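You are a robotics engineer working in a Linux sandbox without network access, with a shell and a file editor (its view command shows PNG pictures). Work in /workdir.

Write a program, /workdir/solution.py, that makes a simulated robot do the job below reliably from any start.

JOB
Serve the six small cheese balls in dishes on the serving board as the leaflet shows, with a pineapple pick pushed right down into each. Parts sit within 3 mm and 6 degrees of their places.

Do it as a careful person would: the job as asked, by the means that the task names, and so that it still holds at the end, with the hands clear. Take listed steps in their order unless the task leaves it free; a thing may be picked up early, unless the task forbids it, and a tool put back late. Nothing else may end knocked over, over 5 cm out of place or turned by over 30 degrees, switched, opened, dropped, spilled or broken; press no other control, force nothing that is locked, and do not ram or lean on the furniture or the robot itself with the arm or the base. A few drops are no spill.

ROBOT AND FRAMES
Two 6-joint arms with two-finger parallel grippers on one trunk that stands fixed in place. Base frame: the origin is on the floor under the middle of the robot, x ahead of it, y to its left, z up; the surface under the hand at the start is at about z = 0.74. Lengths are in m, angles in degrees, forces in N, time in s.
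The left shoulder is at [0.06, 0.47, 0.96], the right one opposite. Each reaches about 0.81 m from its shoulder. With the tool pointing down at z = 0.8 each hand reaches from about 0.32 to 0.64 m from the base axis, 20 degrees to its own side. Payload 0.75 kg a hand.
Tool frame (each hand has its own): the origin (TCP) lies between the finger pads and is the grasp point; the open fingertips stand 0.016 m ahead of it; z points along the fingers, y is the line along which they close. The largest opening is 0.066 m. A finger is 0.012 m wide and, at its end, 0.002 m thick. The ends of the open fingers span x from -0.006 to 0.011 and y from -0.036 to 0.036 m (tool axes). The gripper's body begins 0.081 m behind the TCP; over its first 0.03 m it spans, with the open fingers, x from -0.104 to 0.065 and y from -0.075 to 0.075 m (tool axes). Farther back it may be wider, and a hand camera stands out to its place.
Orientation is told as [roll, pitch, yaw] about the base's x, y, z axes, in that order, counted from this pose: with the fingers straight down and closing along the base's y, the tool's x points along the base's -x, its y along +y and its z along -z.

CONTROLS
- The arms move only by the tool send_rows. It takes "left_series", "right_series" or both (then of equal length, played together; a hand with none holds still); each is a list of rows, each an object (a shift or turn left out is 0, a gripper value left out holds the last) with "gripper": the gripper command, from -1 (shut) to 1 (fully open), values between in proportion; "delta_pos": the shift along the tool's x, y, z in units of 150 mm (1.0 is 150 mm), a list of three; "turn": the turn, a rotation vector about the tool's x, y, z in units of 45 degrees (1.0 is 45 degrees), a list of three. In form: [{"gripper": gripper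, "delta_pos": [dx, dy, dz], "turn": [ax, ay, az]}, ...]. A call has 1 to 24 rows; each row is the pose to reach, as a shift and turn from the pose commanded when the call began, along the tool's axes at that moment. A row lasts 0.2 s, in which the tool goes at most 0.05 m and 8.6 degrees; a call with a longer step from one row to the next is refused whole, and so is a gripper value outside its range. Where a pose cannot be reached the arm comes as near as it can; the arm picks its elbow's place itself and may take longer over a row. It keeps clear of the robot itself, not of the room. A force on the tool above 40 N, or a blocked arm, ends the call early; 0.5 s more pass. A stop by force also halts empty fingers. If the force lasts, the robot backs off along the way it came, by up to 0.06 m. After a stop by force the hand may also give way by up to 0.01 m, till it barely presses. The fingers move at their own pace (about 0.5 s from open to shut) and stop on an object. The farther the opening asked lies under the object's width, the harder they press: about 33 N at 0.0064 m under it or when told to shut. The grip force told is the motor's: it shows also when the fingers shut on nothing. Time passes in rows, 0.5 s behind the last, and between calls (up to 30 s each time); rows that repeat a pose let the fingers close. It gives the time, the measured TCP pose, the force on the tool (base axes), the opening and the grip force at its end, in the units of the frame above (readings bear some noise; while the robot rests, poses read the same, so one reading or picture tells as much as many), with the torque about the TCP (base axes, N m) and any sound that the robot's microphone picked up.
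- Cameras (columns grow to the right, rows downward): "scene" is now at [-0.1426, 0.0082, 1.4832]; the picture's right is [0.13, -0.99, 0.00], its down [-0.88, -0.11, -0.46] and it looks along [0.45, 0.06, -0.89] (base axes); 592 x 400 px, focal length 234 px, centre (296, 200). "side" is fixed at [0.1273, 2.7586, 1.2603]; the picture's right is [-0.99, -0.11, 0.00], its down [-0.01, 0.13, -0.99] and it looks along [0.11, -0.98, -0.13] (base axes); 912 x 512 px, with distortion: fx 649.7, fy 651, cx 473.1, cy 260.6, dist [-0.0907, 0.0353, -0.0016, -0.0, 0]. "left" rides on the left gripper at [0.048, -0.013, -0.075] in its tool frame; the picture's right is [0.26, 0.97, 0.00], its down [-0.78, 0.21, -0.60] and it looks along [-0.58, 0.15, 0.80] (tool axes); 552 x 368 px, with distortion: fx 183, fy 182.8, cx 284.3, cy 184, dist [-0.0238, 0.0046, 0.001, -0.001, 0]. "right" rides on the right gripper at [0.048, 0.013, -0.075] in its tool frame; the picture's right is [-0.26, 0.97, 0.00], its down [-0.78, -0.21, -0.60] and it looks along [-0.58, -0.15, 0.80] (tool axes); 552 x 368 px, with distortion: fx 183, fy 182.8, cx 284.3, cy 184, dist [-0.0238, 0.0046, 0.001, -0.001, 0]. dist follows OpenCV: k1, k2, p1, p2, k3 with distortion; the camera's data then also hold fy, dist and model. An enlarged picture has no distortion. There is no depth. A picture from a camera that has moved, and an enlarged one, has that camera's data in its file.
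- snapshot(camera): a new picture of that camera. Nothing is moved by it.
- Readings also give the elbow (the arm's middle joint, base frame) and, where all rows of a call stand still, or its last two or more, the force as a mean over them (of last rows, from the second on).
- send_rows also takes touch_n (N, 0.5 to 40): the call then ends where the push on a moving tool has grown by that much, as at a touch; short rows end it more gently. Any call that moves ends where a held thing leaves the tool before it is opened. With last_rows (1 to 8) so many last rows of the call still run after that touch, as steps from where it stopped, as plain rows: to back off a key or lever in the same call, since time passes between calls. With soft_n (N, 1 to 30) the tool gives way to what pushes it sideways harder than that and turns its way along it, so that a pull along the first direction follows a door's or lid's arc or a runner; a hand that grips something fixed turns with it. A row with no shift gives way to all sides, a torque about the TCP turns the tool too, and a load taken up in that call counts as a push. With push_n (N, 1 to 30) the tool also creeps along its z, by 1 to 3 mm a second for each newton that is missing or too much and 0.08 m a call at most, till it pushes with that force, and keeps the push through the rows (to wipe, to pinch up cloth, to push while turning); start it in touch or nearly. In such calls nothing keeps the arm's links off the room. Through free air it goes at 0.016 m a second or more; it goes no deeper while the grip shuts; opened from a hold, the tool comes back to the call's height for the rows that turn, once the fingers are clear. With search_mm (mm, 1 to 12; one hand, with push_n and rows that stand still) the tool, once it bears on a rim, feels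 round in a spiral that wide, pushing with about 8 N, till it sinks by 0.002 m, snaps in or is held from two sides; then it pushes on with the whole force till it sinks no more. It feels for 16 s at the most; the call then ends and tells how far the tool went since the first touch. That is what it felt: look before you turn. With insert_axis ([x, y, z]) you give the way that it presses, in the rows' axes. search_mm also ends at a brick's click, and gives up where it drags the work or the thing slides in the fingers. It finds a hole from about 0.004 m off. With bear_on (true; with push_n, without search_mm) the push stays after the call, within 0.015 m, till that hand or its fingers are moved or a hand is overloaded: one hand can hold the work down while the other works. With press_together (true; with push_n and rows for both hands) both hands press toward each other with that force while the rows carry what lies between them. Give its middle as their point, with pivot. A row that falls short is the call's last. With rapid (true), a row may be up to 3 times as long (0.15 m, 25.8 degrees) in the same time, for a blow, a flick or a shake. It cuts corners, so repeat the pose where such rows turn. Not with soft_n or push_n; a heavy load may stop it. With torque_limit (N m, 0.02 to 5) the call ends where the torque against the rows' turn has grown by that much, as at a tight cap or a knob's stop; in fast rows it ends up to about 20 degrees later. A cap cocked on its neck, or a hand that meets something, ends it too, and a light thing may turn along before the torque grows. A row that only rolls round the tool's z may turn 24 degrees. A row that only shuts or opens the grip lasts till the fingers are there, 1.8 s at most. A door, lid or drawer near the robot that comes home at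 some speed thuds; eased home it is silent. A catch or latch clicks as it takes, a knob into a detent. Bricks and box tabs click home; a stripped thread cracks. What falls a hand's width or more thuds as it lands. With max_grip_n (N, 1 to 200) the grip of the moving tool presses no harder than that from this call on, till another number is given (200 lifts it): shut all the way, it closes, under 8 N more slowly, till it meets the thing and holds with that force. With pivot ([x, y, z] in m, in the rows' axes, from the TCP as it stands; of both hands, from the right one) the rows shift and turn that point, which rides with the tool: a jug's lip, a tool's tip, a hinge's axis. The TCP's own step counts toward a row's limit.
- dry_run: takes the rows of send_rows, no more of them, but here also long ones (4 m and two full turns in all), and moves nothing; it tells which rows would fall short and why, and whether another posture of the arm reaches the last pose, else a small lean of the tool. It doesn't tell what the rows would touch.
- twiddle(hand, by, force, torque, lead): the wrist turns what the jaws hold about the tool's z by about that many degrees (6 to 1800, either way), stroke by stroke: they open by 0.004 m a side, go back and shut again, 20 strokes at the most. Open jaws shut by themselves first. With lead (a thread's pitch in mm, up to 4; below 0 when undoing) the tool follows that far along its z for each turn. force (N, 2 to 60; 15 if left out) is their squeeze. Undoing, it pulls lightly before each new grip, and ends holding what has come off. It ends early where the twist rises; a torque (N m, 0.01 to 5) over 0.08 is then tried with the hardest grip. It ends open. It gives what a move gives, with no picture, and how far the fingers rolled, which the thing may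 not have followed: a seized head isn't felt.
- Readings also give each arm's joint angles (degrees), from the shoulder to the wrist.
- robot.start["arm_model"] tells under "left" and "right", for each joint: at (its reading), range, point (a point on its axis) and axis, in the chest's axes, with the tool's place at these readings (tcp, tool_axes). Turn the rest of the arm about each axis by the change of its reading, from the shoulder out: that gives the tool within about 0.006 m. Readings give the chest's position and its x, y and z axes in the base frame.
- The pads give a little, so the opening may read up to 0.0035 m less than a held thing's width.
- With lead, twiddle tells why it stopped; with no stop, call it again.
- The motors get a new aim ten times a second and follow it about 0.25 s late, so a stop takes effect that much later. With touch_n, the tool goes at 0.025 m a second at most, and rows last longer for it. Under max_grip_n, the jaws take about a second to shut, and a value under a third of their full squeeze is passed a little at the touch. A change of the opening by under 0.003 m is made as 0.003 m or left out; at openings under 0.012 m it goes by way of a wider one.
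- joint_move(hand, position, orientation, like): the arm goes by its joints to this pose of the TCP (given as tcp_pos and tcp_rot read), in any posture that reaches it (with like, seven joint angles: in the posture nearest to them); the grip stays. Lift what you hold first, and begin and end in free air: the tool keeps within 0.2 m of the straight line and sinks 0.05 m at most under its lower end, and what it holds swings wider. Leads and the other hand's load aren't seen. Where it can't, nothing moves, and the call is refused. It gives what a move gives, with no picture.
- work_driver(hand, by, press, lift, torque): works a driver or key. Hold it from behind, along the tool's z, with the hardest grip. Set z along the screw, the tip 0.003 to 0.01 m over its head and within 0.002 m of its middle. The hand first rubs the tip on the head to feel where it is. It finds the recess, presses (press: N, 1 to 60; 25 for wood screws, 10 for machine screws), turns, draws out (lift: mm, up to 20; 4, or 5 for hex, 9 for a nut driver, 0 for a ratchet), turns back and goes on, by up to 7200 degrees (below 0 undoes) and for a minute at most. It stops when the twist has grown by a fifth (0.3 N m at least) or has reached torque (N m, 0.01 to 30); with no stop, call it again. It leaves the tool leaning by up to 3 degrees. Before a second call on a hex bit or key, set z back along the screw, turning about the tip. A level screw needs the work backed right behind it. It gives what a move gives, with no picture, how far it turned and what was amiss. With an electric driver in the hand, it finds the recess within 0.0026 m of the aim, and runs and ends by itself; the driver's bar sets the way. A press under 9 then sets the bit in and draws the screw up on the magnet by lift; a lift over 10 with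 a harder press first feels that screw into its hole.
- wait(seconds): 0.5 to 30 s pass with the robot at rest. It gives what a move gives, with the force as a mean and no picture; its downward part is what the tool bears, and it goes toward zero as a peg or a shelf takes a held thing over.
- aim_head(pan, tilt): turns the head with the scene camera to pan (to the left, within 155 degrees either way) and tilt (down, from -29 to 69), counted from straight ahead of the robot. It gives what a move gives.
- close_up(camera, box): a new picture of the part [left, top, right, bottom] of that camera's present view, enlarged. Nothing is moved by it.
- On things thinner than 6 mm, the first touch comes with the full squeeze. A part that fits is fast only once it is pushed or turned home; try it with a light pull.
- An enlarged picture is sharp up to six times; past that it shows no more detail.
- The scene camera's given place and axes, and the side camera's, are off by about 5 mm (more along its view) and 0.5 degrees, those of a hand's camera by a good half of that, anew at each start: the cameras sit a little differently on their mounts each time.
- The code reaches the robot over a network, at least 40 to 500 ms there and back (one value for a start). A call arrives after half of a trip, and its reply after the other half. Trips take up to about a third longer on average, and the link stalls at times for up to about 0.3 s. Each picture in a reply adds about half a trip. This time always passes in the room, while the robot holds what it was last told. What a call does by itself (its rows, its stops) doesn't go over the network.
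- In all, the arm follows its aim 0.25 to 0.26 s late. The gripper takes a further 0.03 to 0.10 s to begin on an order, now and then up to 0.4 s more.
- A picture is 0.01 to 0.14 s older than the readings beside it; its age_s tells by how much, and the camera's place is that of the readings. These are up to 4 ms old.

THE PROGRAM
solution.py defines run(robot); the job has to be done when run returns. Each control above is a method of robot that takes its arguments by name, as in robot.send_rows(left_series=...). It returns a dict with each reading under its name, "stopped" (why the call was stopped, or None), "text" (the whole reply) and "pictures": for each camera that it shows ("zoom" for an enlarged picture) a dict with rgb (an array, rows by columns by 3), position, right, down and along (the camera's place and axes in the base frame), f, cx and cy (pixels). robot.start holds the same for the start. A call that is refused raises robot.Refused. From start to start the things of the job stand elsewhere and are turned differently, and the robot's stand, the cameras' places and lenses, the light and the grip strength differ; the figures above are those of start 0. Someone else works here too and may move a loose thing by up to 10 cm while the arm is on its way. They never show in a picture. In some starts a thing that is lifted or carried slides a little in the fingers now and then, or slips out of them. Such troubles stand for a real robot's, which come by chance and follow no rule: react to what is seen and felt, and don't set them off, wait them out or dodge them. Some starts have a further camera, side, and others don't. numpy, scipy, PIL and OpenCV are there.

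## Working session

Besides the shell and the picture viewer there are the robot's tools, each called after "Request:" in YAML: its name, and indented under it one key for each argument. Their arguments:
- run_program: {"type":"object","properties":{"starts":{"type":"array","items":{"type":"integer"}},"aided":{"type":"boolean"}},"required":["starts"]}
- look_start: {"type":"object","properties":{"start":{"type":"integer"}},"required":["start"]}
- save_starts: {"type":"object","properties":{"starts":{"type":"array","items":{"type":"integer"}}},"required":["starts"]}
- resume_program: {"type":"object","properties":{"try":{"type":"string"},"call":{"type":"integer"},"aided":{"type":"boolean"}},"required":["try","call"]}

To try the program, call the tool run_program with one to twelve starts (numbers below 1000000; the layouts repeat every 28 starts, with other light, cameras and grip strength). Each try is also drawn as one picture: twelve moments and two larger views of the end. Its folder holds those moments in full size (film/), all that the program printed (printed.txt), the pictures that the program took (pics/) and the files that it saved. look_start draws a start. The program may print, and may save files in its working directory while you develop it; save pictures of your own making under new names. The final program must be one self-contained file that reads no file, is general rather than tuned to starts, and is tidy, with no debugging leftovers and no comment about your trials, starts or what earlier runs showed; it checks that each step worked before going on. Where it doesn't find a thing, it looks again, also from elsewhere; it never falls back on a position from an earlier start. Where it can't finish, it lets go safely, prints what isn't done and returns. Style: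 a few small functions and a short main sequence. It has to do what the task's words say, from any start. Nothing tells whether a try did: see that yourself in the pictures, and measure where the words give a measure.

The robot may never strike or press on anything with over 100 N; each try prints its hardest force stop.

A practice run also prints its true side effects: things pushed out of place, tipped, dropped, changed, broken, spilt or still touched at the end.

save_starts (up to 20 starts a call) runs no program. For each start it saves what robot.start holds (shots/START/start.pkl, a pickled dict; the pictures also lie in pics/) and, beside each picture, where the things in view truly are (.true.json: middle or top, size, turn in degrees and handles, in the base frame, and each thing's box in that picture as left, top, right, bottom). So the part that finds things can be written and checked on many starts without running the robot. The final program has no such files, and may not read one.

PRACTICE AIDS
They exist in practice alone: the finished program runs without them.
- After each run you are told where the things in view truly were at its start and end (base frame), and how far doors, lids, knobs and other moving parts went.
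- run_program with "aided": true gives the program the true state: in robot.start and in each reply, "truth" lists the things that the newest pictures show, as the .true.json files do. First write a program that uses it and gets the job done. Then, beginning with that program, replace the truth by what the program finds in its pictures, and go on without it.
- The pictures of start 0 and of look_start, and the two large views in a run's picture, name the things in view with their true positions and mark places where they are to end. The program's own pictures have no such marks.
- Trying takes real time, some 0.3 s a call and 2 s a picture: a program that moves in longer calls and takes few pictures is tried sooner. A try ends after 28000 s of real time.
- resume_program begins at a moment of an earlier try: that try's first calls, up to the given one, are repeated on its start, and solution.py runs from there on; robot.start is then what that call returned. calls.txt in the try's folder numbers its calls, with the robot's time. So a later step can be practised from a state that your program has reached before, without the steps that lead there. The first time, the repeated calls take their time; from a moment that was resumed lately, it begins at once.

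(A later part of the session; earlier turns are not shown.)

```bash
cd /workdir; sed -n 830,1240p dev/main.py
```

```text
    def sight_board(self, arm, yaw, lean, height):
        """Looks at the board from one attitude; gives the joint angles and the board's pose before the camera."""
        toward = (self.board.place - arm.shoulder) * [1, 1, 0]
        axes = attitude(np.arctan2(toward[1], toward[0]) + yaw, lean)
        places = self.board.place + height * Z - np.linspace(0, 0.4, 21)[:, None] * toward
        costs = self.strain(arm, places, np.tile(axes, (len(places), 1, 1))) + np.linspace(0, 6, 21)
        if costs.min() > HOPELESS:
            return None
        arm.travel(places[costs.argmin()], axes, BOARD_TOP + 0.11)
        view = arm.look()
        spread = np.r_[swings(self.board.place - view.eye, 7 * DEGREE * LEVEL), leeway(*0.012 * LEVEL)]
        fit = locate(view, board_shape(), self.board, spread, 0.003)
        if fit.quality > 0.35:
            self.handle_votes += handle_vote(view, fit)
            return arm.q, view.axes.T @ (fit.place - view.eye), view.axes.T @ fit.axes

    def calibrate(self, arm):
        self.park(but=arm)
        sightings, fingertips_found = [], False
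        for yaw, lean, height in ((0, 25, 0.16), (-50, 20, 0.11), (50, 20, 0.11), (0, 30, 0.07), (-25, 5, 0.08),
                                  (70, 30, 0.08), (-70, 30, 0.08), (25, 10, 0.12), (0, 15, 0.14)):
            sighting = self.sight_board(arm, yaw * DEGREE, lean * DEGREE, height)
            fingertips_found = fingertips_found or arm.find_fingertips()
            if sighting:
                sightings.append(sighting)
                if (arm.learn(sightings, self.board) < 4).sum() >= 6 and fingertips_found:
                    return
        raise Trouble("the pictures of the board do not agree")

    def prepare(self):
        self.park()
        self.robot.aim_head(pan=0, tilt=50)
        self.lens = View(self.robot.close_up(camera="scene", box=[0, 0, 592, 400])["pictures"]["zoom"])
        self.leaflet = locate(self.lens, [LEAFLET], Fit(np.array([0.67, 0.02, TABLE]), LEVEL),
                              leeway(0.15 * X, 0.1 * Y, turns=[12 * DEGREE * Z]), 0.008)
        for _ in range(5):
            try:
                self.find_board()
                before = self.board
                for arm in self.arms:
                    arm.errors = np.zeros(12)
                    self.calibrate(arm)
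                self.find_board()
                if norm(self.board.place - before.place) < 0.002:
                    self.board = self.board if self.handle_votes > 0 else about_face(self.board)
                    return True
            except (Trouble, self.robot.Refused) as trouble:
                print("calibration:", trouble)
        return False

    # ------------------------------------------------------------ measuring from close by

    def held_bodies(self, arm):
        load = arm.load
        return [body(load.kind, arm.place + arm.axes @ load.place, arm.axes @ load.axes)] if load else []

    def measure_board(self, arm):
        view = arm.look().without(self.held_bodies(arm), 0.004)
        spread = leeway(0.008 * X, 0.008 * Y, 0.003 * Z, turns=DEGREE * np.diag([0.7, 0.7, 2]))
        dished = self.dished() + [self.seat_under(part.place) for part in self.parts if part.kind is DISH]
        level = Fit(self.board.place * [1, 1, 0] + BOARD_TOP * Z, turn(heading(self.board.axes) * Z))
        fit = locate(view, board_shape(dished), level, spread, 0.0015)
        if fit.quality < 0.3:
            raise Trouble("the board is no longer where it was")
        self.board = fit

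    def measure_stack(self, view, seat, count, lifted=0.0005):
        """The seat and the lowest count parts on it, each measured against the one below."""
        stack, sunk = [Fit(self.board.place + self.board.axes @ SEATS[seat], self.board.axes)], BOARD_TOP
        for kind in [DISH, SPIKED] if count == len(LAYERS) and seat in self.snapped else LAYERS[:count]:
            base, sunk = stack[-1].place - sunk * Z, kind.seated
            guess = Fit(base + kind.seated * Z, turn(heading(self.board.axes) * Z))
            above = [body(upper, base + upper.seated * Z) for upper in LAYERS[kind.layer + 1:count]]
            clear = view.without(above, 0.003)
            if kind is DISH:
                fit = locate_turned(clear, kind.shape, guess, 0.005 * LEVEL, 15 * DEGREE * LEVEL[:2])
            else:
                shifts = np.diag([0.002, 0.002, 0.01] if kind is PICK else [0.006, 0.006, lifted])
                spread = leeway(*shifts, turns=[] if kind is BALL else DEGREE * np.diag([5, 5, 15]))
                fit = locate(clear.without([ring(0.0243, stack[1].place)], 0.0008, False), kind.shape, guess, spread)
            if fit.quality < 0.3:
                self.absences[seat] += 1
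                if self.absences[seat] > 1:
                    self.reopen(seat, kind.layer)
                raise Trouble("a part does not show on its seat")
            stack.append(fit)
        return stack

    def look_at(self, arm, seat, kind):
        return arm.look(np.r_[self.seat(seat, kind) + sphere(0.03, 40), self.seat(seat, DISH) + sphere(0.036, 40)])

    def measure_seat(self, arm, seat, kind, axes=LEVEL):
        """The stack on a seat, up to the part of this kind, which had those axes before."""
        self.measure_board(arm)
        view = self.look_at(arm, seat, kind)
        *stack, top = self.measure_stack(view, seat, kind.layer + 1)
        return stack + [top._replace(axes=ball_axes(view, top.place, axes)) if kind is BALL else top]

    def measure_load(self, arm, view):
        """Measures the held part, which may have slid in the fingers."""
        load, (x, y, z) = arm.load, arm.axes.T
        guess = Fit(arm.place + arm.axes @ load.place, arm.axes @ load.axes)
        shifts, turns = [0.007 * x, 0.0015 * y, 0.007 * z], [15 * DEGREE * y, 5 * DEGREE * np.cross(y, Z)]
        if load.kind is BALL:
            fit = locate(view, BALL.shape, guess, leeway(*shifts))
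        else:
            fit = locate_turned(view, load.kind.shape, guess, shifts, turns)
        if fit.quality < 0.25:
            raise Trouble("the part does not show between the fingers")
        arm.load = load._replace(place=arm.axes.T @ (fit.place - arm.place), axes=arm.axes.T @ fit.axes)
        return fit

    def measure_part(self, arm, part):
        """Measures a part that is not in a dish."""
        kind, shifts = part.kind, np.diag([0.003, 0.003, 0.005])
        if self.on_board(part.place):
            self.measure_board(arm)
        view = arm.look(part.place + sphere(kind.width / 2 + 0.025, 40))
        guess = part if kind is PICK else Fit(part.place, LEVEL)
        fit = locate(view, kind.shape[:1], guess, leeway(0.016 * X, 0.016 * Y, 0.008 * Z), 0.0015)
        if kind is DISH:
            fit = locate_turned(view, DISH.shape, fit, shifts, 20 * DEGREE * LEVEL[:2])
        elif kind is BALL:
            fit = locate(view, BALL.shape, fit, leeway(*shifts))
            fit = fit._replace(axes=ball_axes(view, fit.place, part.axes))
        elif tilt(part.axes) > FALLEN:
            fit = lying_pick(view, fit.place + CHERRY_UP * fit.axes[:, 2], 0.01, 20 * DEGREE)
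        else:
            fit = locate(view, PICK.shape, fit, leeway(*shifts, turns=DEGREE * np.diag([3, 3, 45])))
        if fit.quality < (0.5 if kind is PICK else 0.35) or name_of(view, kind, fit) != part.name:
            raise Trouble(f"the {part.name} is not where it was seen")
        return fit

    def misfit(self, arm, seat, kind):
        """How far the part on a seat is from sitting well, as a share of what is allowed."""
        *stack, part = self.measure_seat(arm, seat, kind)
        aside = max(norm((part.place - fit.place)[:2]) for fit in stack[:2])
        high = part.place[2] - home_of(kind, stack)[2]
        askew = max(tilt(part.axes), (kind is PICK) * abs(twist(part.axes, self.board.axes)))
        unclear = (kind is DISH) * 2 * (1 - part.quality)
        return max(aside / (0.0045 if kind is DISH else 0.003), high / 0.004, askew / (6 * DEGREE), unclear)

    # ------------------------------------------------------------ handling

    def hover(self, arm, kind, place, axes, lean, height):
        """Brings the hand over a place, in the best posture with this lean."""
        (cost,), (hand,) = self.postures(arm, kind, place, axes, [lean], putting=bool(arm.load))
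        if cost > HOPELESS:
            raise Trouble("the place is out of reach")
        self.park(but=arm)
        arm.travel(place + kind.bite * hand[:, 2] + height * Z, hand, kind.travel)
        return hand

    def examine(self, arm, part, lean):
        """Measures a part from above, with open fingers; gives it, last, with the stack under it."""
        seat = self.seat_under(part.place)
        self.hover(arm, part.kind, part.place, part.axes, lean, 0.06)
        arm.grip(part.kind.opening)
        self.mistaken.append(part.place)
        if seat is None or part.kind is DISH:
            stack = [self.measure_part(arm, part)]
        else:
            stack = self.measure_seat(arm, seat, part.kind, part.axes)
        self.mistaken.pop()
        return stack

    def above_floor(self, kind, tips, hand):
        """These fingertips, raised as far as the board or a dish's rim under them asks."""
        ends = tips + np.outer([-1, 1], (kind.opening / 2 + 0.002) * hand[:, 1])
        rim = any(norm((self.seat(k, DISH) - ends)[:, :2], axis=1).min() < 0.03 for k in self.dished())
        floor = self.board.place[2] + 0.0015 + 0.01 * rim if self.on_board(tips) else TABLE + 0.002
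        return np.r_[tips[:2], max(tips[2], floor + 0.005 * norm(hand[:2, 2]))]

    def grasp(self, arm, part, seen):
        """Closes the fingers on a part that has been measured; gives its pose between them."""
        kind, hand, fallen = part.kind, fall(part.axes).T @ arm.axes, fall(seen.axes)
        hand = fallen @ turn((kind is PICK) * twist(hand @ DOWN, fallen.T @ seen.axes) * Z) @ hand
        tips = self.above_floor(kind, seen.place + kind.bite * hand[:, 2], hand)
        arm.go(tips + (kind.top + 0.014) * Z, hand, within=0.002)
        arm.go(tips, hand, within=0.0012, tries=3, pace=0.012)
        arm.grip(0.001, max_grip_n=kind.squeeze)
        if abs(arm.width - kind.width + 0.0005) > 0.003:
            self.mistaken.append(part.place)
            raise Trouble(f"the fingers missed the {part.name}")
        across, tipped = arm.axes[:, 1], fall(seen.axes, 6 * DEGREE)
        return Fit(seen.place - across * ((seen.place - arm.place) @ across),
                   tipped @ turn(heading(tipped.T @ arm.axes @ DOWN) * Z))

    def lift(self, arm, part, held, lean):
        self.parts = [other for other in self.parts if other is not part]
        arm.load = part._replace(place=arm.axes.T @ (held.place - arm.place), axes=arm.axes.T @ held.axes)
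        arm.lean, arm.source = lean, (arm.place, arm.axes)
        if part.kind is not PICK and not self.on_board(held.place):
            self.vacated.append(held.place - part.kind.foot * Z)
        arm.rise(arm.place[2] + part.kind.foot + 0.01)

    def aim(self, arm, seat):
        """Holds the load upright and square over a seat; gives it, last, with the stack under it."""
        kind = arm.load.kind
        square, height = kind is PICK and arm.lean > STEEP, kind.travel - kind.seated + 0.005
        hand = self.hover(arm, kind, self.seat(seat, kind), self.board.axes, arm.lean, height)
        self.measure_board(arm)
        goal = self.seat(seat, kind)
        for _ in range(3):
            arm.go(goal + 0.04 * Z - hand @ arm.load.place, hand)
            view = arm.look(np.r_[goal + sphere(0.036, 40) - 0.015 * kind.layer * Z, arm.place + sphere(0.033, 40)])
            held = self.measure_load(arm, view)
            spin = np.cross(held.axes[:, 2], Z) + square * twist(held.axes, self.board.axes) * Z
            if norm(spin) < 3 * DEGREE:
                break
            hand = turn(spin) @ arm.axes
        view = view.without(self.held_bodies(arm))
        stack = self.measure_stack(view, seat, kind.layer)
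        if tilt(ball_axes(view, stack[-1].place) if kind is PICK else stack[-1].axes) > 8 * DEGREE:
            self.reopen(seat, kind.layer - 1)
            raise Trouble("the part below has tipped")
        return stack + [held]

    def insert(self, arm, seat, tips, hand):
        """Lowers the point of the held pick into the hole of the ball."""
        before = arm.load
        arm.step(tips - 0.016 * Z, hand, pace=0.006)
        self.measure_load(arm, self.look_at(arm, seat, PICK))
        slid = norm(arm.load.place - before.place - PICK.foot * (arm.load.axes - before.axes)[:, 2])
        if arm.place[2] > tips[2] - 0.011 or slid > 0.006:
            raise Trouble("the pick misses the hole")
        arm.load = None

    def put(self, arm, seat, final):
        """Lowers the held part onto a seat; a pick is pushed home only on its final one."""
        part, (*stack, held) = arm.load, self.aim(arm, seat)
        kind, hand, offset = part.kind, arm.axes, held.place - arm.place
        home = home_of(kind, stack)
        mouth = np.r_[stack[-1].place[:2], home[2]] if kind is PICK else home
        start = mouth + (kind.entry - kind.foot) * Z + kind.foot * held.axes[:, 2] - offset
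        arm.go(start, hand, within=0.0016 if kind is BALL else 0.0011, tries=5, pace=0.012)
        if kind is PICK:
            self.insert(arm, seat, start, hand)
        if final:
            self.finish(arm, kind, seat, stack, home - offset, hand)
        else:
            arm.go(mouth - offset + 0.002 * Z, hand, within=0.0015, pace=0.006)
        arm.let_go(kind.release)
        self.parts.insert(0, part._replace(place=self.seat(seat, kind), axes=turn(heading(held.axes) * Z)))

    def push_home(self, arm, seat, tips, hand):
        """Pushes the pick in the fingers down, harder and harder, until it snaps into the ball."""
        arm.go(tips + 0.002 * Z, hand, within=0.0012, tries=2, pace=0.006)
        for force in (3, 6, 10, 15, 20, 25):
            if seat in self.snapped or arm.place[2] < tips[2] - 0.004:
                break
            if 2 * force > PICK.squeeze:
                arm.grip(0.001, max_grip_n=2 * force)
            arm.press(tips + 0.001 * Z, hand, force)
        arm.step(tips + 0.001 * Z, hand, pace=0.006)

    def finish(self, arm, kind, seat, stack, tips, hand):
        """Brings the part in the fingers home; a ball, with its pick or without, is centred by a last look."""
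        if kind is PICK and seat not in self.snapped:
            self.push_home(arm, seat, tips, hand)
        arm.go(self.above_floor(DISH, tips + 0.001 * Z, hand), hand, within=0.0014, pace=0.006)
        for _ in range(3 * (kind is BALL or seat in self.snapped)):
            _, dish, top = self.measure_stack(self.look_at(arm, seat, kind), seat, kind.layer + 1, lifted=0.004)
            miss = home_of(kind, stack) - stack[1].place + dish.place - top.place + 0.0007 * Z
            if norm(miss * [1, 1, 0.7]) < 0.0012:
                break
            arm.go(arm.place + miss, hand, within=0.0008, tries=3, pace=0.006)

    def adjust(self, arm, kind, seat, stack, held):
        """Sets the ball or the pick in the fingers right without lifting it off its seat."""
        spin = turn((kind is PICK) * twist(held.axes, self.board.axes) * Z)
        self.finish(arm, kind, seat, stack, home_of(kind, stack) - spin @ (held.place - arm.place), spin @ arm.axes)
        arm.let_go(kind.release)

    def put_back(self, arm):
        """Returns the held part to where it was taken from."""
        kind, (place, axes) = arm.load.kind, arm.source
        self.park(but=arm)
        arm.travel(place + 0.03 * Z, axes, kind.travel)
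        arm.go(place + 0.028 * Z, axes, within=0.001)
        arm.step(place + 0.002 * Z, axes, pace=0.006)
        arm.let_go(kind.opening)
        self.parts = []

    def shift(self, part):
        """Lays a part that no hand can bring to a seat from where it lies on a better place, better turned."""
        cost, *way = min(self.shifts(part), key=lambda way: way[0], default=[HOPELESS])
        if cost >= HOPELESS or part.kind is PICK and tilt(part.axes) < FALLEN:
            self.mistaken.append(part.place)
            raise Trouble(f"no hand can bring the {part.name} to its seat")
        arm, lean, spin, place = way
        held = self.grasp(arm, part, self.examine(arm, part, lean)[-1])
        there = place + spin @ (arm.place - held.place), spin @ arm.axes
        self.lift(arm, part, held, lean)
        arm.source, self.troubles = there, self.troubles + 1
        self.put_back(arm)

    # ------------------------------------------------------------ the course of the job

    def check(self, arm, seat, kind):
        """Counts the part on a seat as done if it sits well; the more it took, the less is asked."""
        misfit = self.misfit(arm, seat, kind)
        self.checks[seat, kind.layer] += 1
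        tries = self.checks[seat, kind.layer]
        if misfit < min(0.65 + 0.05 * tries, 1) and (kind is not PICK or seat in self.snapped or tries > 2):
            self.layers[seat], self.troubles, self.absences[seat], self.goal = kind.layer + 1, 0, 0, None
            self.parts = [other for other in self.parts if self.seat_under(other.place) != seat]

    def reopen(self, seat, layer):
        """Counts the parts on a seat from this layer up as not done."""
        self.layers[seat], self.absences[seat] = min(self.layers[seat], max(layer, 0)), 0

    def next_step(self):
        """The first step of the leaflet that is not done, with its open seats."""
        for name, kind, seats in STEPS:
            waiting = [seat for seat in seats if self.layers[seat] == kind.layer]
            if waiting:
                return name, kind, waiting

    def advance(self, name, kind, waiting):
        """Makes one move toward finishing a step."""
        if self.holder() and self.holder().load.name != name:
            self.put_back(self.holder())
        if not self.parts or not self.knows(name):
            self.survey(name, kind)
        parts = [part for part in self.parts if part.name == name][:len(waiting)]
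        move = self.choose(kind, parts, waiting)
        if move:
            self.play(move)
        elif self.holder():
            self.put_back(self.holder())
        else:
            self.shift(max(parts, key=lambda part: tilt(part.axes)))

    def play(self, move):
        """Takes a part, seats it and checks it; one that lies otherwise than thought is only noted."""
        _, arm, part, lean, seat, self.goal = move
        kind = part.kind
        if not arm.load:
            *stack, seen = self.examine(arm, part, lean)
            if seen.axes[:, 2] @ part.axes[:, 2] < np.cos(FALLEN):
                others = [other for other in self.parts if other is not part]
                self.parts = [part._replace(place=seen.place, axes=seen.axes)] + others
                return
            held = self.grasp(arm, part, seen)
            if stack and self.seat_under(part.place) == seat and tilt(seen.axes) < FALLEN:
                self.adjust(arm, kind, seat, stack, held)
            else:
                self.lift(arm, part, held, lean)
        final = seat == self.goal and (kind is not PICK or lean > STEEP)
        if arm.load:
            self.put(arm, seat, final)
        if final:
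            self.check(arm, seat, kind)

    def inspect(self, seat):
        """Looks at a finished seat once more; it is done only if it still sits well."""
        place = self.seat(seat, PICK)
        costs = {arm: self.postures(arm, PICK, place, self.board.axes)[0] + 3 * arm.parked for arm in self.arms}
        arm = min(costs, key=lambda arm: costs[arm].min())
        self.reopen(seat, PICK.layer)
        self.hover(arm, PICK, place, self.board.axes, LEANS[costs[arm].argmin()], 0.055)
        if self.misfit(arm, seat, PICK) < 0.85:
            self.layers[seat] = len(LAYERS)

    def recover(self):
        """Gets the hands clear after a trouble; a part that keeps giving trouble is put back."""
        self.troubles, self.parts = self.troubles + 1, []
        for arm in self.arms:
            if arm.load and self.troubles % 3 == 0:
                self.put_back(arm)
            elif not arm.load and not arm.parked:
                arm.let_go(arm.width + 0.007)
        self.park()

    def attempt(self, action, *arguments):
        try:
            action(*arguments)
        except (Trouble, self.robot.Refused) as trouble:
            print("Trouble:", trouble)
            with suppress(Trouble, self.robot.Refused):
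                self.recover()

    def serve(self):
        for _ in range(MOST_MOVES):
            step = self.next_step()
            if step and self.troubles <= MOST_TROUBLES:
                self.attempt(self.advance, *step)

    def review(self):
        """Work beside a finished seat may have shifted it."""
        if not self.next_step():
            for seat in np.argsort([self.seat(k, DISH)[1] for k in range(len(SEATS))]):
                self.attempt(self.inspect, seat)

    def leave(self):
        """Ends with empty hands, out of the way."""
        if self.holder():
            self.attempt(self.put_back, self.holder())
        self.attempt(self.park)


def run(robot):
    job = Job(robot)
    if job.prepare():
        job.serve()
        job.review()
        job.serve()
    job.leave()
    step = job.next_step()
    print(f"Not done: {step[0]} on {len(step[2])} seats, and what follows." if step else "All six are served.")
```

```bash
cd /workdir; cat dev/harness.py; cat dev/brief.sh; cat dev/seg.sh; cat dev/fin.py
```

```text
"""dev only: logs calls, fits and truth comparisons"""
import sys,pickle,time,os,traceback
import numpy as np, cv2
np.set_printoptions(suppress=True,precision=1,linewidth=170)
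import main as M
class Rec:
    def __init__(s,robot): s._r=robot; s.start=dict(robot.start); s.Refused=robot.Refused; s.log=[]; s.truth=robot.start.get('truth'); s.t=0
    def __getattr__(s,n):
        def f(**k):
            r=getattr(s._r,n)(**k); s.log.append((n,k,{a:b for a,b in r.items() if a!='pictures'}))
            if 'pictures' in r and r['pictures'] and 'truth' in r: s.truth=r['truth']
            s.t=r.get('time',s.t)
            if r.get('stopped'): print('   STOPPED',len(s.log),r['text'][:400].replace('\n',' | '))
            else:
                for line in r.get('text','').split('\n'):
                    if any(w in line.lower() for w in ('short','sound','heard','thud','slid','slip')): print('   TEXT',len(s.log),line[:200])
            return r
        return f
def overlay(view,items):
    im=np.clip(view.rgb*(0.65+0.35*view.clear[...,None]),0,255).astype(np.uint8)
    for shape,fit in items:
        P=view.trace(shape,fit.place,fit.axes,200 if len(shape)>3 else 50)[0]
        for u in view.pixels(P):
            if abs(u).max()<1e4: cv2.circle(im,(int(u[0]*16),int(u[1]*16)),12,(0,255,255),-1,cv2.LINE_AA,4)
    return im
def label(shape):
    if len(shape)>3: return 'board'
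    if len(shape)==3: return 'cherry++'
    for n in ('RIM','COAT','CHERRY','LEAFLET','RECESS','HOLE'):
        if np.array_equal(shape[0].cloud,getattr(M,n).cloud): return n.lower()+('+' if len(shape)>1 else '')
    return 'fingers'
TRUE={'rim':('dish',0.009),'coat':('ball',-0.002),'cherry':('pineapple',-0.0075),'board':('board',0.009)}
def restore(r,st):
    """a Job in a saved state"""
    for side,a in zip(M.SHOULDERS,st['arms']):
        v=a['lens']; r.start.setdefault('pictures',{})
        r.start['pictures']=dict(r.start['pictures'] or {}); r.start['pictures'][side]=dict(rgb=v.rgb,position=v.eye,right=v.axes[:,0],down=v.axes[:,1],along=v.axes[:,2],f=v.f,cx=v.centre[0]+.5,cy=v.centre[1]+.5)
    if 'left_tcp_pos' not in r.start: r.start.update({k:v for k,v in r.wait(seconds=0.5).items() if k!='pictures'})
    job=M.Job(r); job.__dict__.update(st['job'])
    for arm,a in zip(job.arms,st['arms']): arm.__dict__.update(a); arm.note(r.start)
    return job
def run(robot,patch=None,main=None):
    sys.stdout=open('out.txt','w',buffering=1); os.makedirs('fits',exist_ok=True)
    r=Rec(robot); t0=time.time(); quiet=[0]; saved=[]
    locate=M.locate; views={}
    def loc(view,shape,guess,spread,*grain,**kw):
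        f=locate(view,shape,guess,spread,*grain,**kw)
        if quiet[0]: return f
        n=len(r.log); name=label(shape); err=''
        key=TRUE.get(name.rstrip('+'))
        if r.truth and key:
            T=[(np.array(t['centre'])+key[1]*M.Z-(0.03*np.array([np.cos(np.radians(t['yaw'])),np.sin(np.radians(t['yaw'])),0]) if name=='board' else 0),t) for t in r.truth if key[0] in t['name']]
            if T: p,t=min(T,key=lambda a:M.norm(a[0]-f.place)); err='| true %s err %s tilt %s yaw %s'%(p*1000,(f.place-p)*1000,t['tilt'],t['yaw'])
        print('   %d %s q%.2f d%s turn%s %s'%(n,name,f.quality,(f.place-guess.place)*1000,np.degrees(M.turn_of(f.axes@guess.axes.T)),err))
        views.setdefault(n,[]).append((shape,f)); cv2.imwrite('fits/%04d.jpg'%n,overlay(view,views[n])[...,::-1])
        saved.append((n,name,view.eye,view.axes,guess.place,guess.axes,spread,grain,tuple(f)))
        return f
    M.locate=loc
    def hush(owner,name):
        g=getattr(owner,name)
        def f(*a,**k):
            quiet[0]+=1
            try: return g(*a,**k)
            finally: quiet[0]-=1
        setattr(owner,name,f)
    hush(M,'find_board'); hush(M.Job,'poses'); hush(M,'lying_pick')
    lp=M.lying_pick
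    def lp2(view,cherry,*a):
        f=lp(view,cherry,*a)
        if not quiet[0]:
            n=len(r.log); print('   %d lying q%.2f %s tilt %.0f az %.0f'%(n,f.quality,f.place*1000,np.degrees(M.tilt(f.axes)),np.degrees(np.arctan2(f.axes[1,2],f.axes[0,2]))))
            views.setdefault(n,[]).append((M.PICK.shape,f)); cv2.imwrite('fits/%04d.jpg'%n,overlay(view,views[n][-1:])[...,::-1])
        return f
    M.lying_pick=lp2
    ba=M.ball_axes
    def ba2(view,centre,*a):
        o=ba(view,centre,*a)
        if M.tilt(o)>0.1: print('   %d ball_axes tilt %.0f az %.0f'%(len(r.log),np.degrees(M.tilt(o)),np.degrees(np.arctan2(o[1,2],o[0,2]))))
        return o
    M.ball_axes=ba2
    def after(owner,name,show):
        g=getattr(owner,name)
        def f(*a,**k):
            o=g(*a,**k); print('[%d %.0fs %.0fs] %s'%(len(r.log),r.t,time.time()-t0,name),show(o,*a)); return o
        setattr(owner,name,f)
    after(M.Job,'find_board',lambda o,j:(j.board.place*1000,round(np.degrees(M.heading(j.board.axes)),1),round(float(j.board.quality),2)))
    after(M.Job,'survey',lambda o,j,*a:' '.join('%s(%d,%d,%d,%d)'%(p.name[:5]+'_'*int(M.tilt(p.axes)>M.FALLEN),*p.place*1000,p.quality*100) for p in j.parts))
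    after(M.Job,'choose',lambda o,j,*a:'NO MOVE' if not o else '%s %s %s lean %d seat %d goal %d'%(o[1].side,o[2].name+(' FALLEN%d'%np.degrees(M.tilt(o[2].axes)) if M.tilt(o[2].axes)>M.FALLEN and not o[1].load else ''),o[2].place*1000,round(np.degrees(o[3])),o[4],o[5]))
    after(M.Job,'misfit',lambda o,j,*a:'%.2f %s'%(o,j.layers))
    after(M.Arm,'learn',lambda o,a,*b:(a.side,o,np.degrees(a.errors[:9]),a.errors[9:]*1000))
    grip=M.Arm.grip
    def g(a,w,**k):
        grip(a,w,**k); print('   %d grip %.1f -> %.1f at %s q %s'%(len(r.log),w*1000,a.width*1000,a.place*1000,np.degrees(a.q).round()))
    M.Arm.grip=g
    go=M.Arm.go
    def g2(a,place,axes,within=0.003,*b,**k):
        n=len(r.log)
        try: return go(a,place,axes,within,*b,**k)
        finally:
            if within<0.002 or len(r.log)-n>3: print('   %d go x%d miss %s'%(len(r.log),len(r.log)-n,(a.place-place)*1000))
    M.Arm.go=g2
    if patch: patch(M,r)
    try: (main or M.run)(r)
    except Exception: traceback.print_exc(file=sys.stdout)
    finally:
        print('END calls',len(r.log),'sim',r.t,'real',round(time.time()-t0))
        pickle.dump(r.log,open('log.pkl','wb')); pickle.dump(saved,open('fits.pkl','wb'))

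def layout_of(r):
    from layouts import layout
    b=[t for t in r.start['truth'] if 'board' in t['name']][0]['centre']
    return min(range(28),key=lambda s:M.norm(np.array([t for t in layout(s) if 'board' in t['name']][0]['centre'])-b))
def dropper(plan,seats=(0,3)):
    """short job with parts let fall on the way; plan: {(layer, nth put): share of the way}"""
    def patch(M,r):
        M.STEPS[:]=[('dish',M.DISH,seats),('pecan ball',M.BALL,seats),('pick',M.PICK,seats)]
        M.Job.review=lambda j:None
        put=M.Job.put; count=M.Counter()
        def p(j,arm,seat,final):
            kind=arm.load.kind; count[kind.layer]+=1; share=plan.get((kind.layer,count[kind.layer]))
            if share is not None:
                goal=j.seat(seat,kind); (c,),(hand,)=j.postures(arm,kind,goal,j.board.axes,[arm.lean],True)
                j.park(but=arm); at=(1-share)*arm.place+share*goal; at[2]=kind.travel
                arm.rise(kind.travel); arm.step(at,hand if share>0.4 else arm.axes); arm.load=None; arm.grip(0.05)
                print('   %d DROPPED at'%len(r.log),arm.place*1000); raise M.Trouble('dropped on purpose')
            return put(j,arm,seat,final)
        M.Job.put=p
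    return patch
def keep_states(M,r):
    adv=M.Job.advance; states={}
    def a(j,*s):
        states[len(r.log)]=pickle.dumps(dict(job={k:v for k,v in j.__dict__.items() if k not in('robot','arms','lens')},
            arms=[{k:v for k,v in x.__dict__.items() if k not in('robot','on_snap','lens')} for x in j.arms]))
        pickle.dump(states,open('states.pkl','wb')); return adv(j,*s)
    M.Job.advance=a
def mixed(robot,plans):
    def patch(M,r):
        s=layout_of(r); print('layout',s)
        if s in plans: dropper(plans[s])(M,r)
    run(robot,patch)
#!/bin/bash
# brief view of a run
grep -v -E '^   [0-9]+ (board|rim|coat|cherry|go|grip|fingers|leaflet)|learn|find_board|TEXT.*snap' runs/$1/out.txt | sed -E -e 's/STOPPED ([0-9]+).*/STOPPED \1/' -e 's/ [0-9]+s [0-9]+s\]/]/' -e 's/\.[0-9]? +/ /g' -e 's/misfit/m/' -e 's/choose //' -e 's/ \[[0-9, ]{16}\]//' | cut -c1-200 | awk '/\] m /{printf " %s\n",$0; next} /lean/{printf "%s",$0; next} {print "\n* "$0}' | grep -v '^$'
#!/bin/bash
awk -v a=$2 -v b=$3 '{n=$1; gsub(/\[/,"",n); if (n=="STOPPED"||n=="TEXT") n=$2; if (n+0>0) cur=n+0; if (cur>=a && cur<=b) print}' runs/$1/out.txt | sed -E -e 's/  +/ /g' -e 's/\[ /[/g' -e 's/(STOPPED [0-9]+).*/\1/' | cut -c1-150
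"""final errors from the report of the true places (works for aided runs via log, and unaided via text on stdin)"""
import pickle,numpy as np,sys,re
sys.path.insert(0,'/workdir/dev'); import main as M
def report(tag,T):
    b=[t for t in T if 'board' in t['name']][0]; D=[t for t in T if 'dish' in t['name']]
    R=M.turn(np.radians(b['yaw'])*M.Z); S=(np.array(b['centre'])+(M.SEATS-0.03*M.X)@R.T)[:,:2]; out=[]
    for k,s in enumerate(S):
        near=lambda key:min((t for t in T if key in t['name']),key=lambda t:M.norm(t['centre'][:2]-s))
        d,l,p=near('dish'),near('ball'),near('pineapple'); e=lambda a,c:M.norm(np.array(a['centre'][:2])-c)*1e3
        txt='%s d%.1f b%.1f/%.1f'%(l['name'][:3],e(d,s),e(l,s),e(l,d['centre'][:2]))
        if e(p,s)<20: txt+=' p z%d y%+d'%(round(p['centre'][2]*1e3),(p['yaw']-b['yaw']+45)%90-45)
        if abs(d['centre'][2]-.76)>.0011 or abs(l['centre'][2]-.775)>.0011: txt+=' Z!'
        out.append(txt)
    print(tag,' | '.join(out))
for run in sys.argv[1:]:
    L=pickle.load(open(f'/workdir/runs/{run}/log.pkl','rb')); T=[r['truth'] for a,k,r in L if r.get('truth')][-1]
    try: report(run,T)
    except Exception as e: print(run,e)
```

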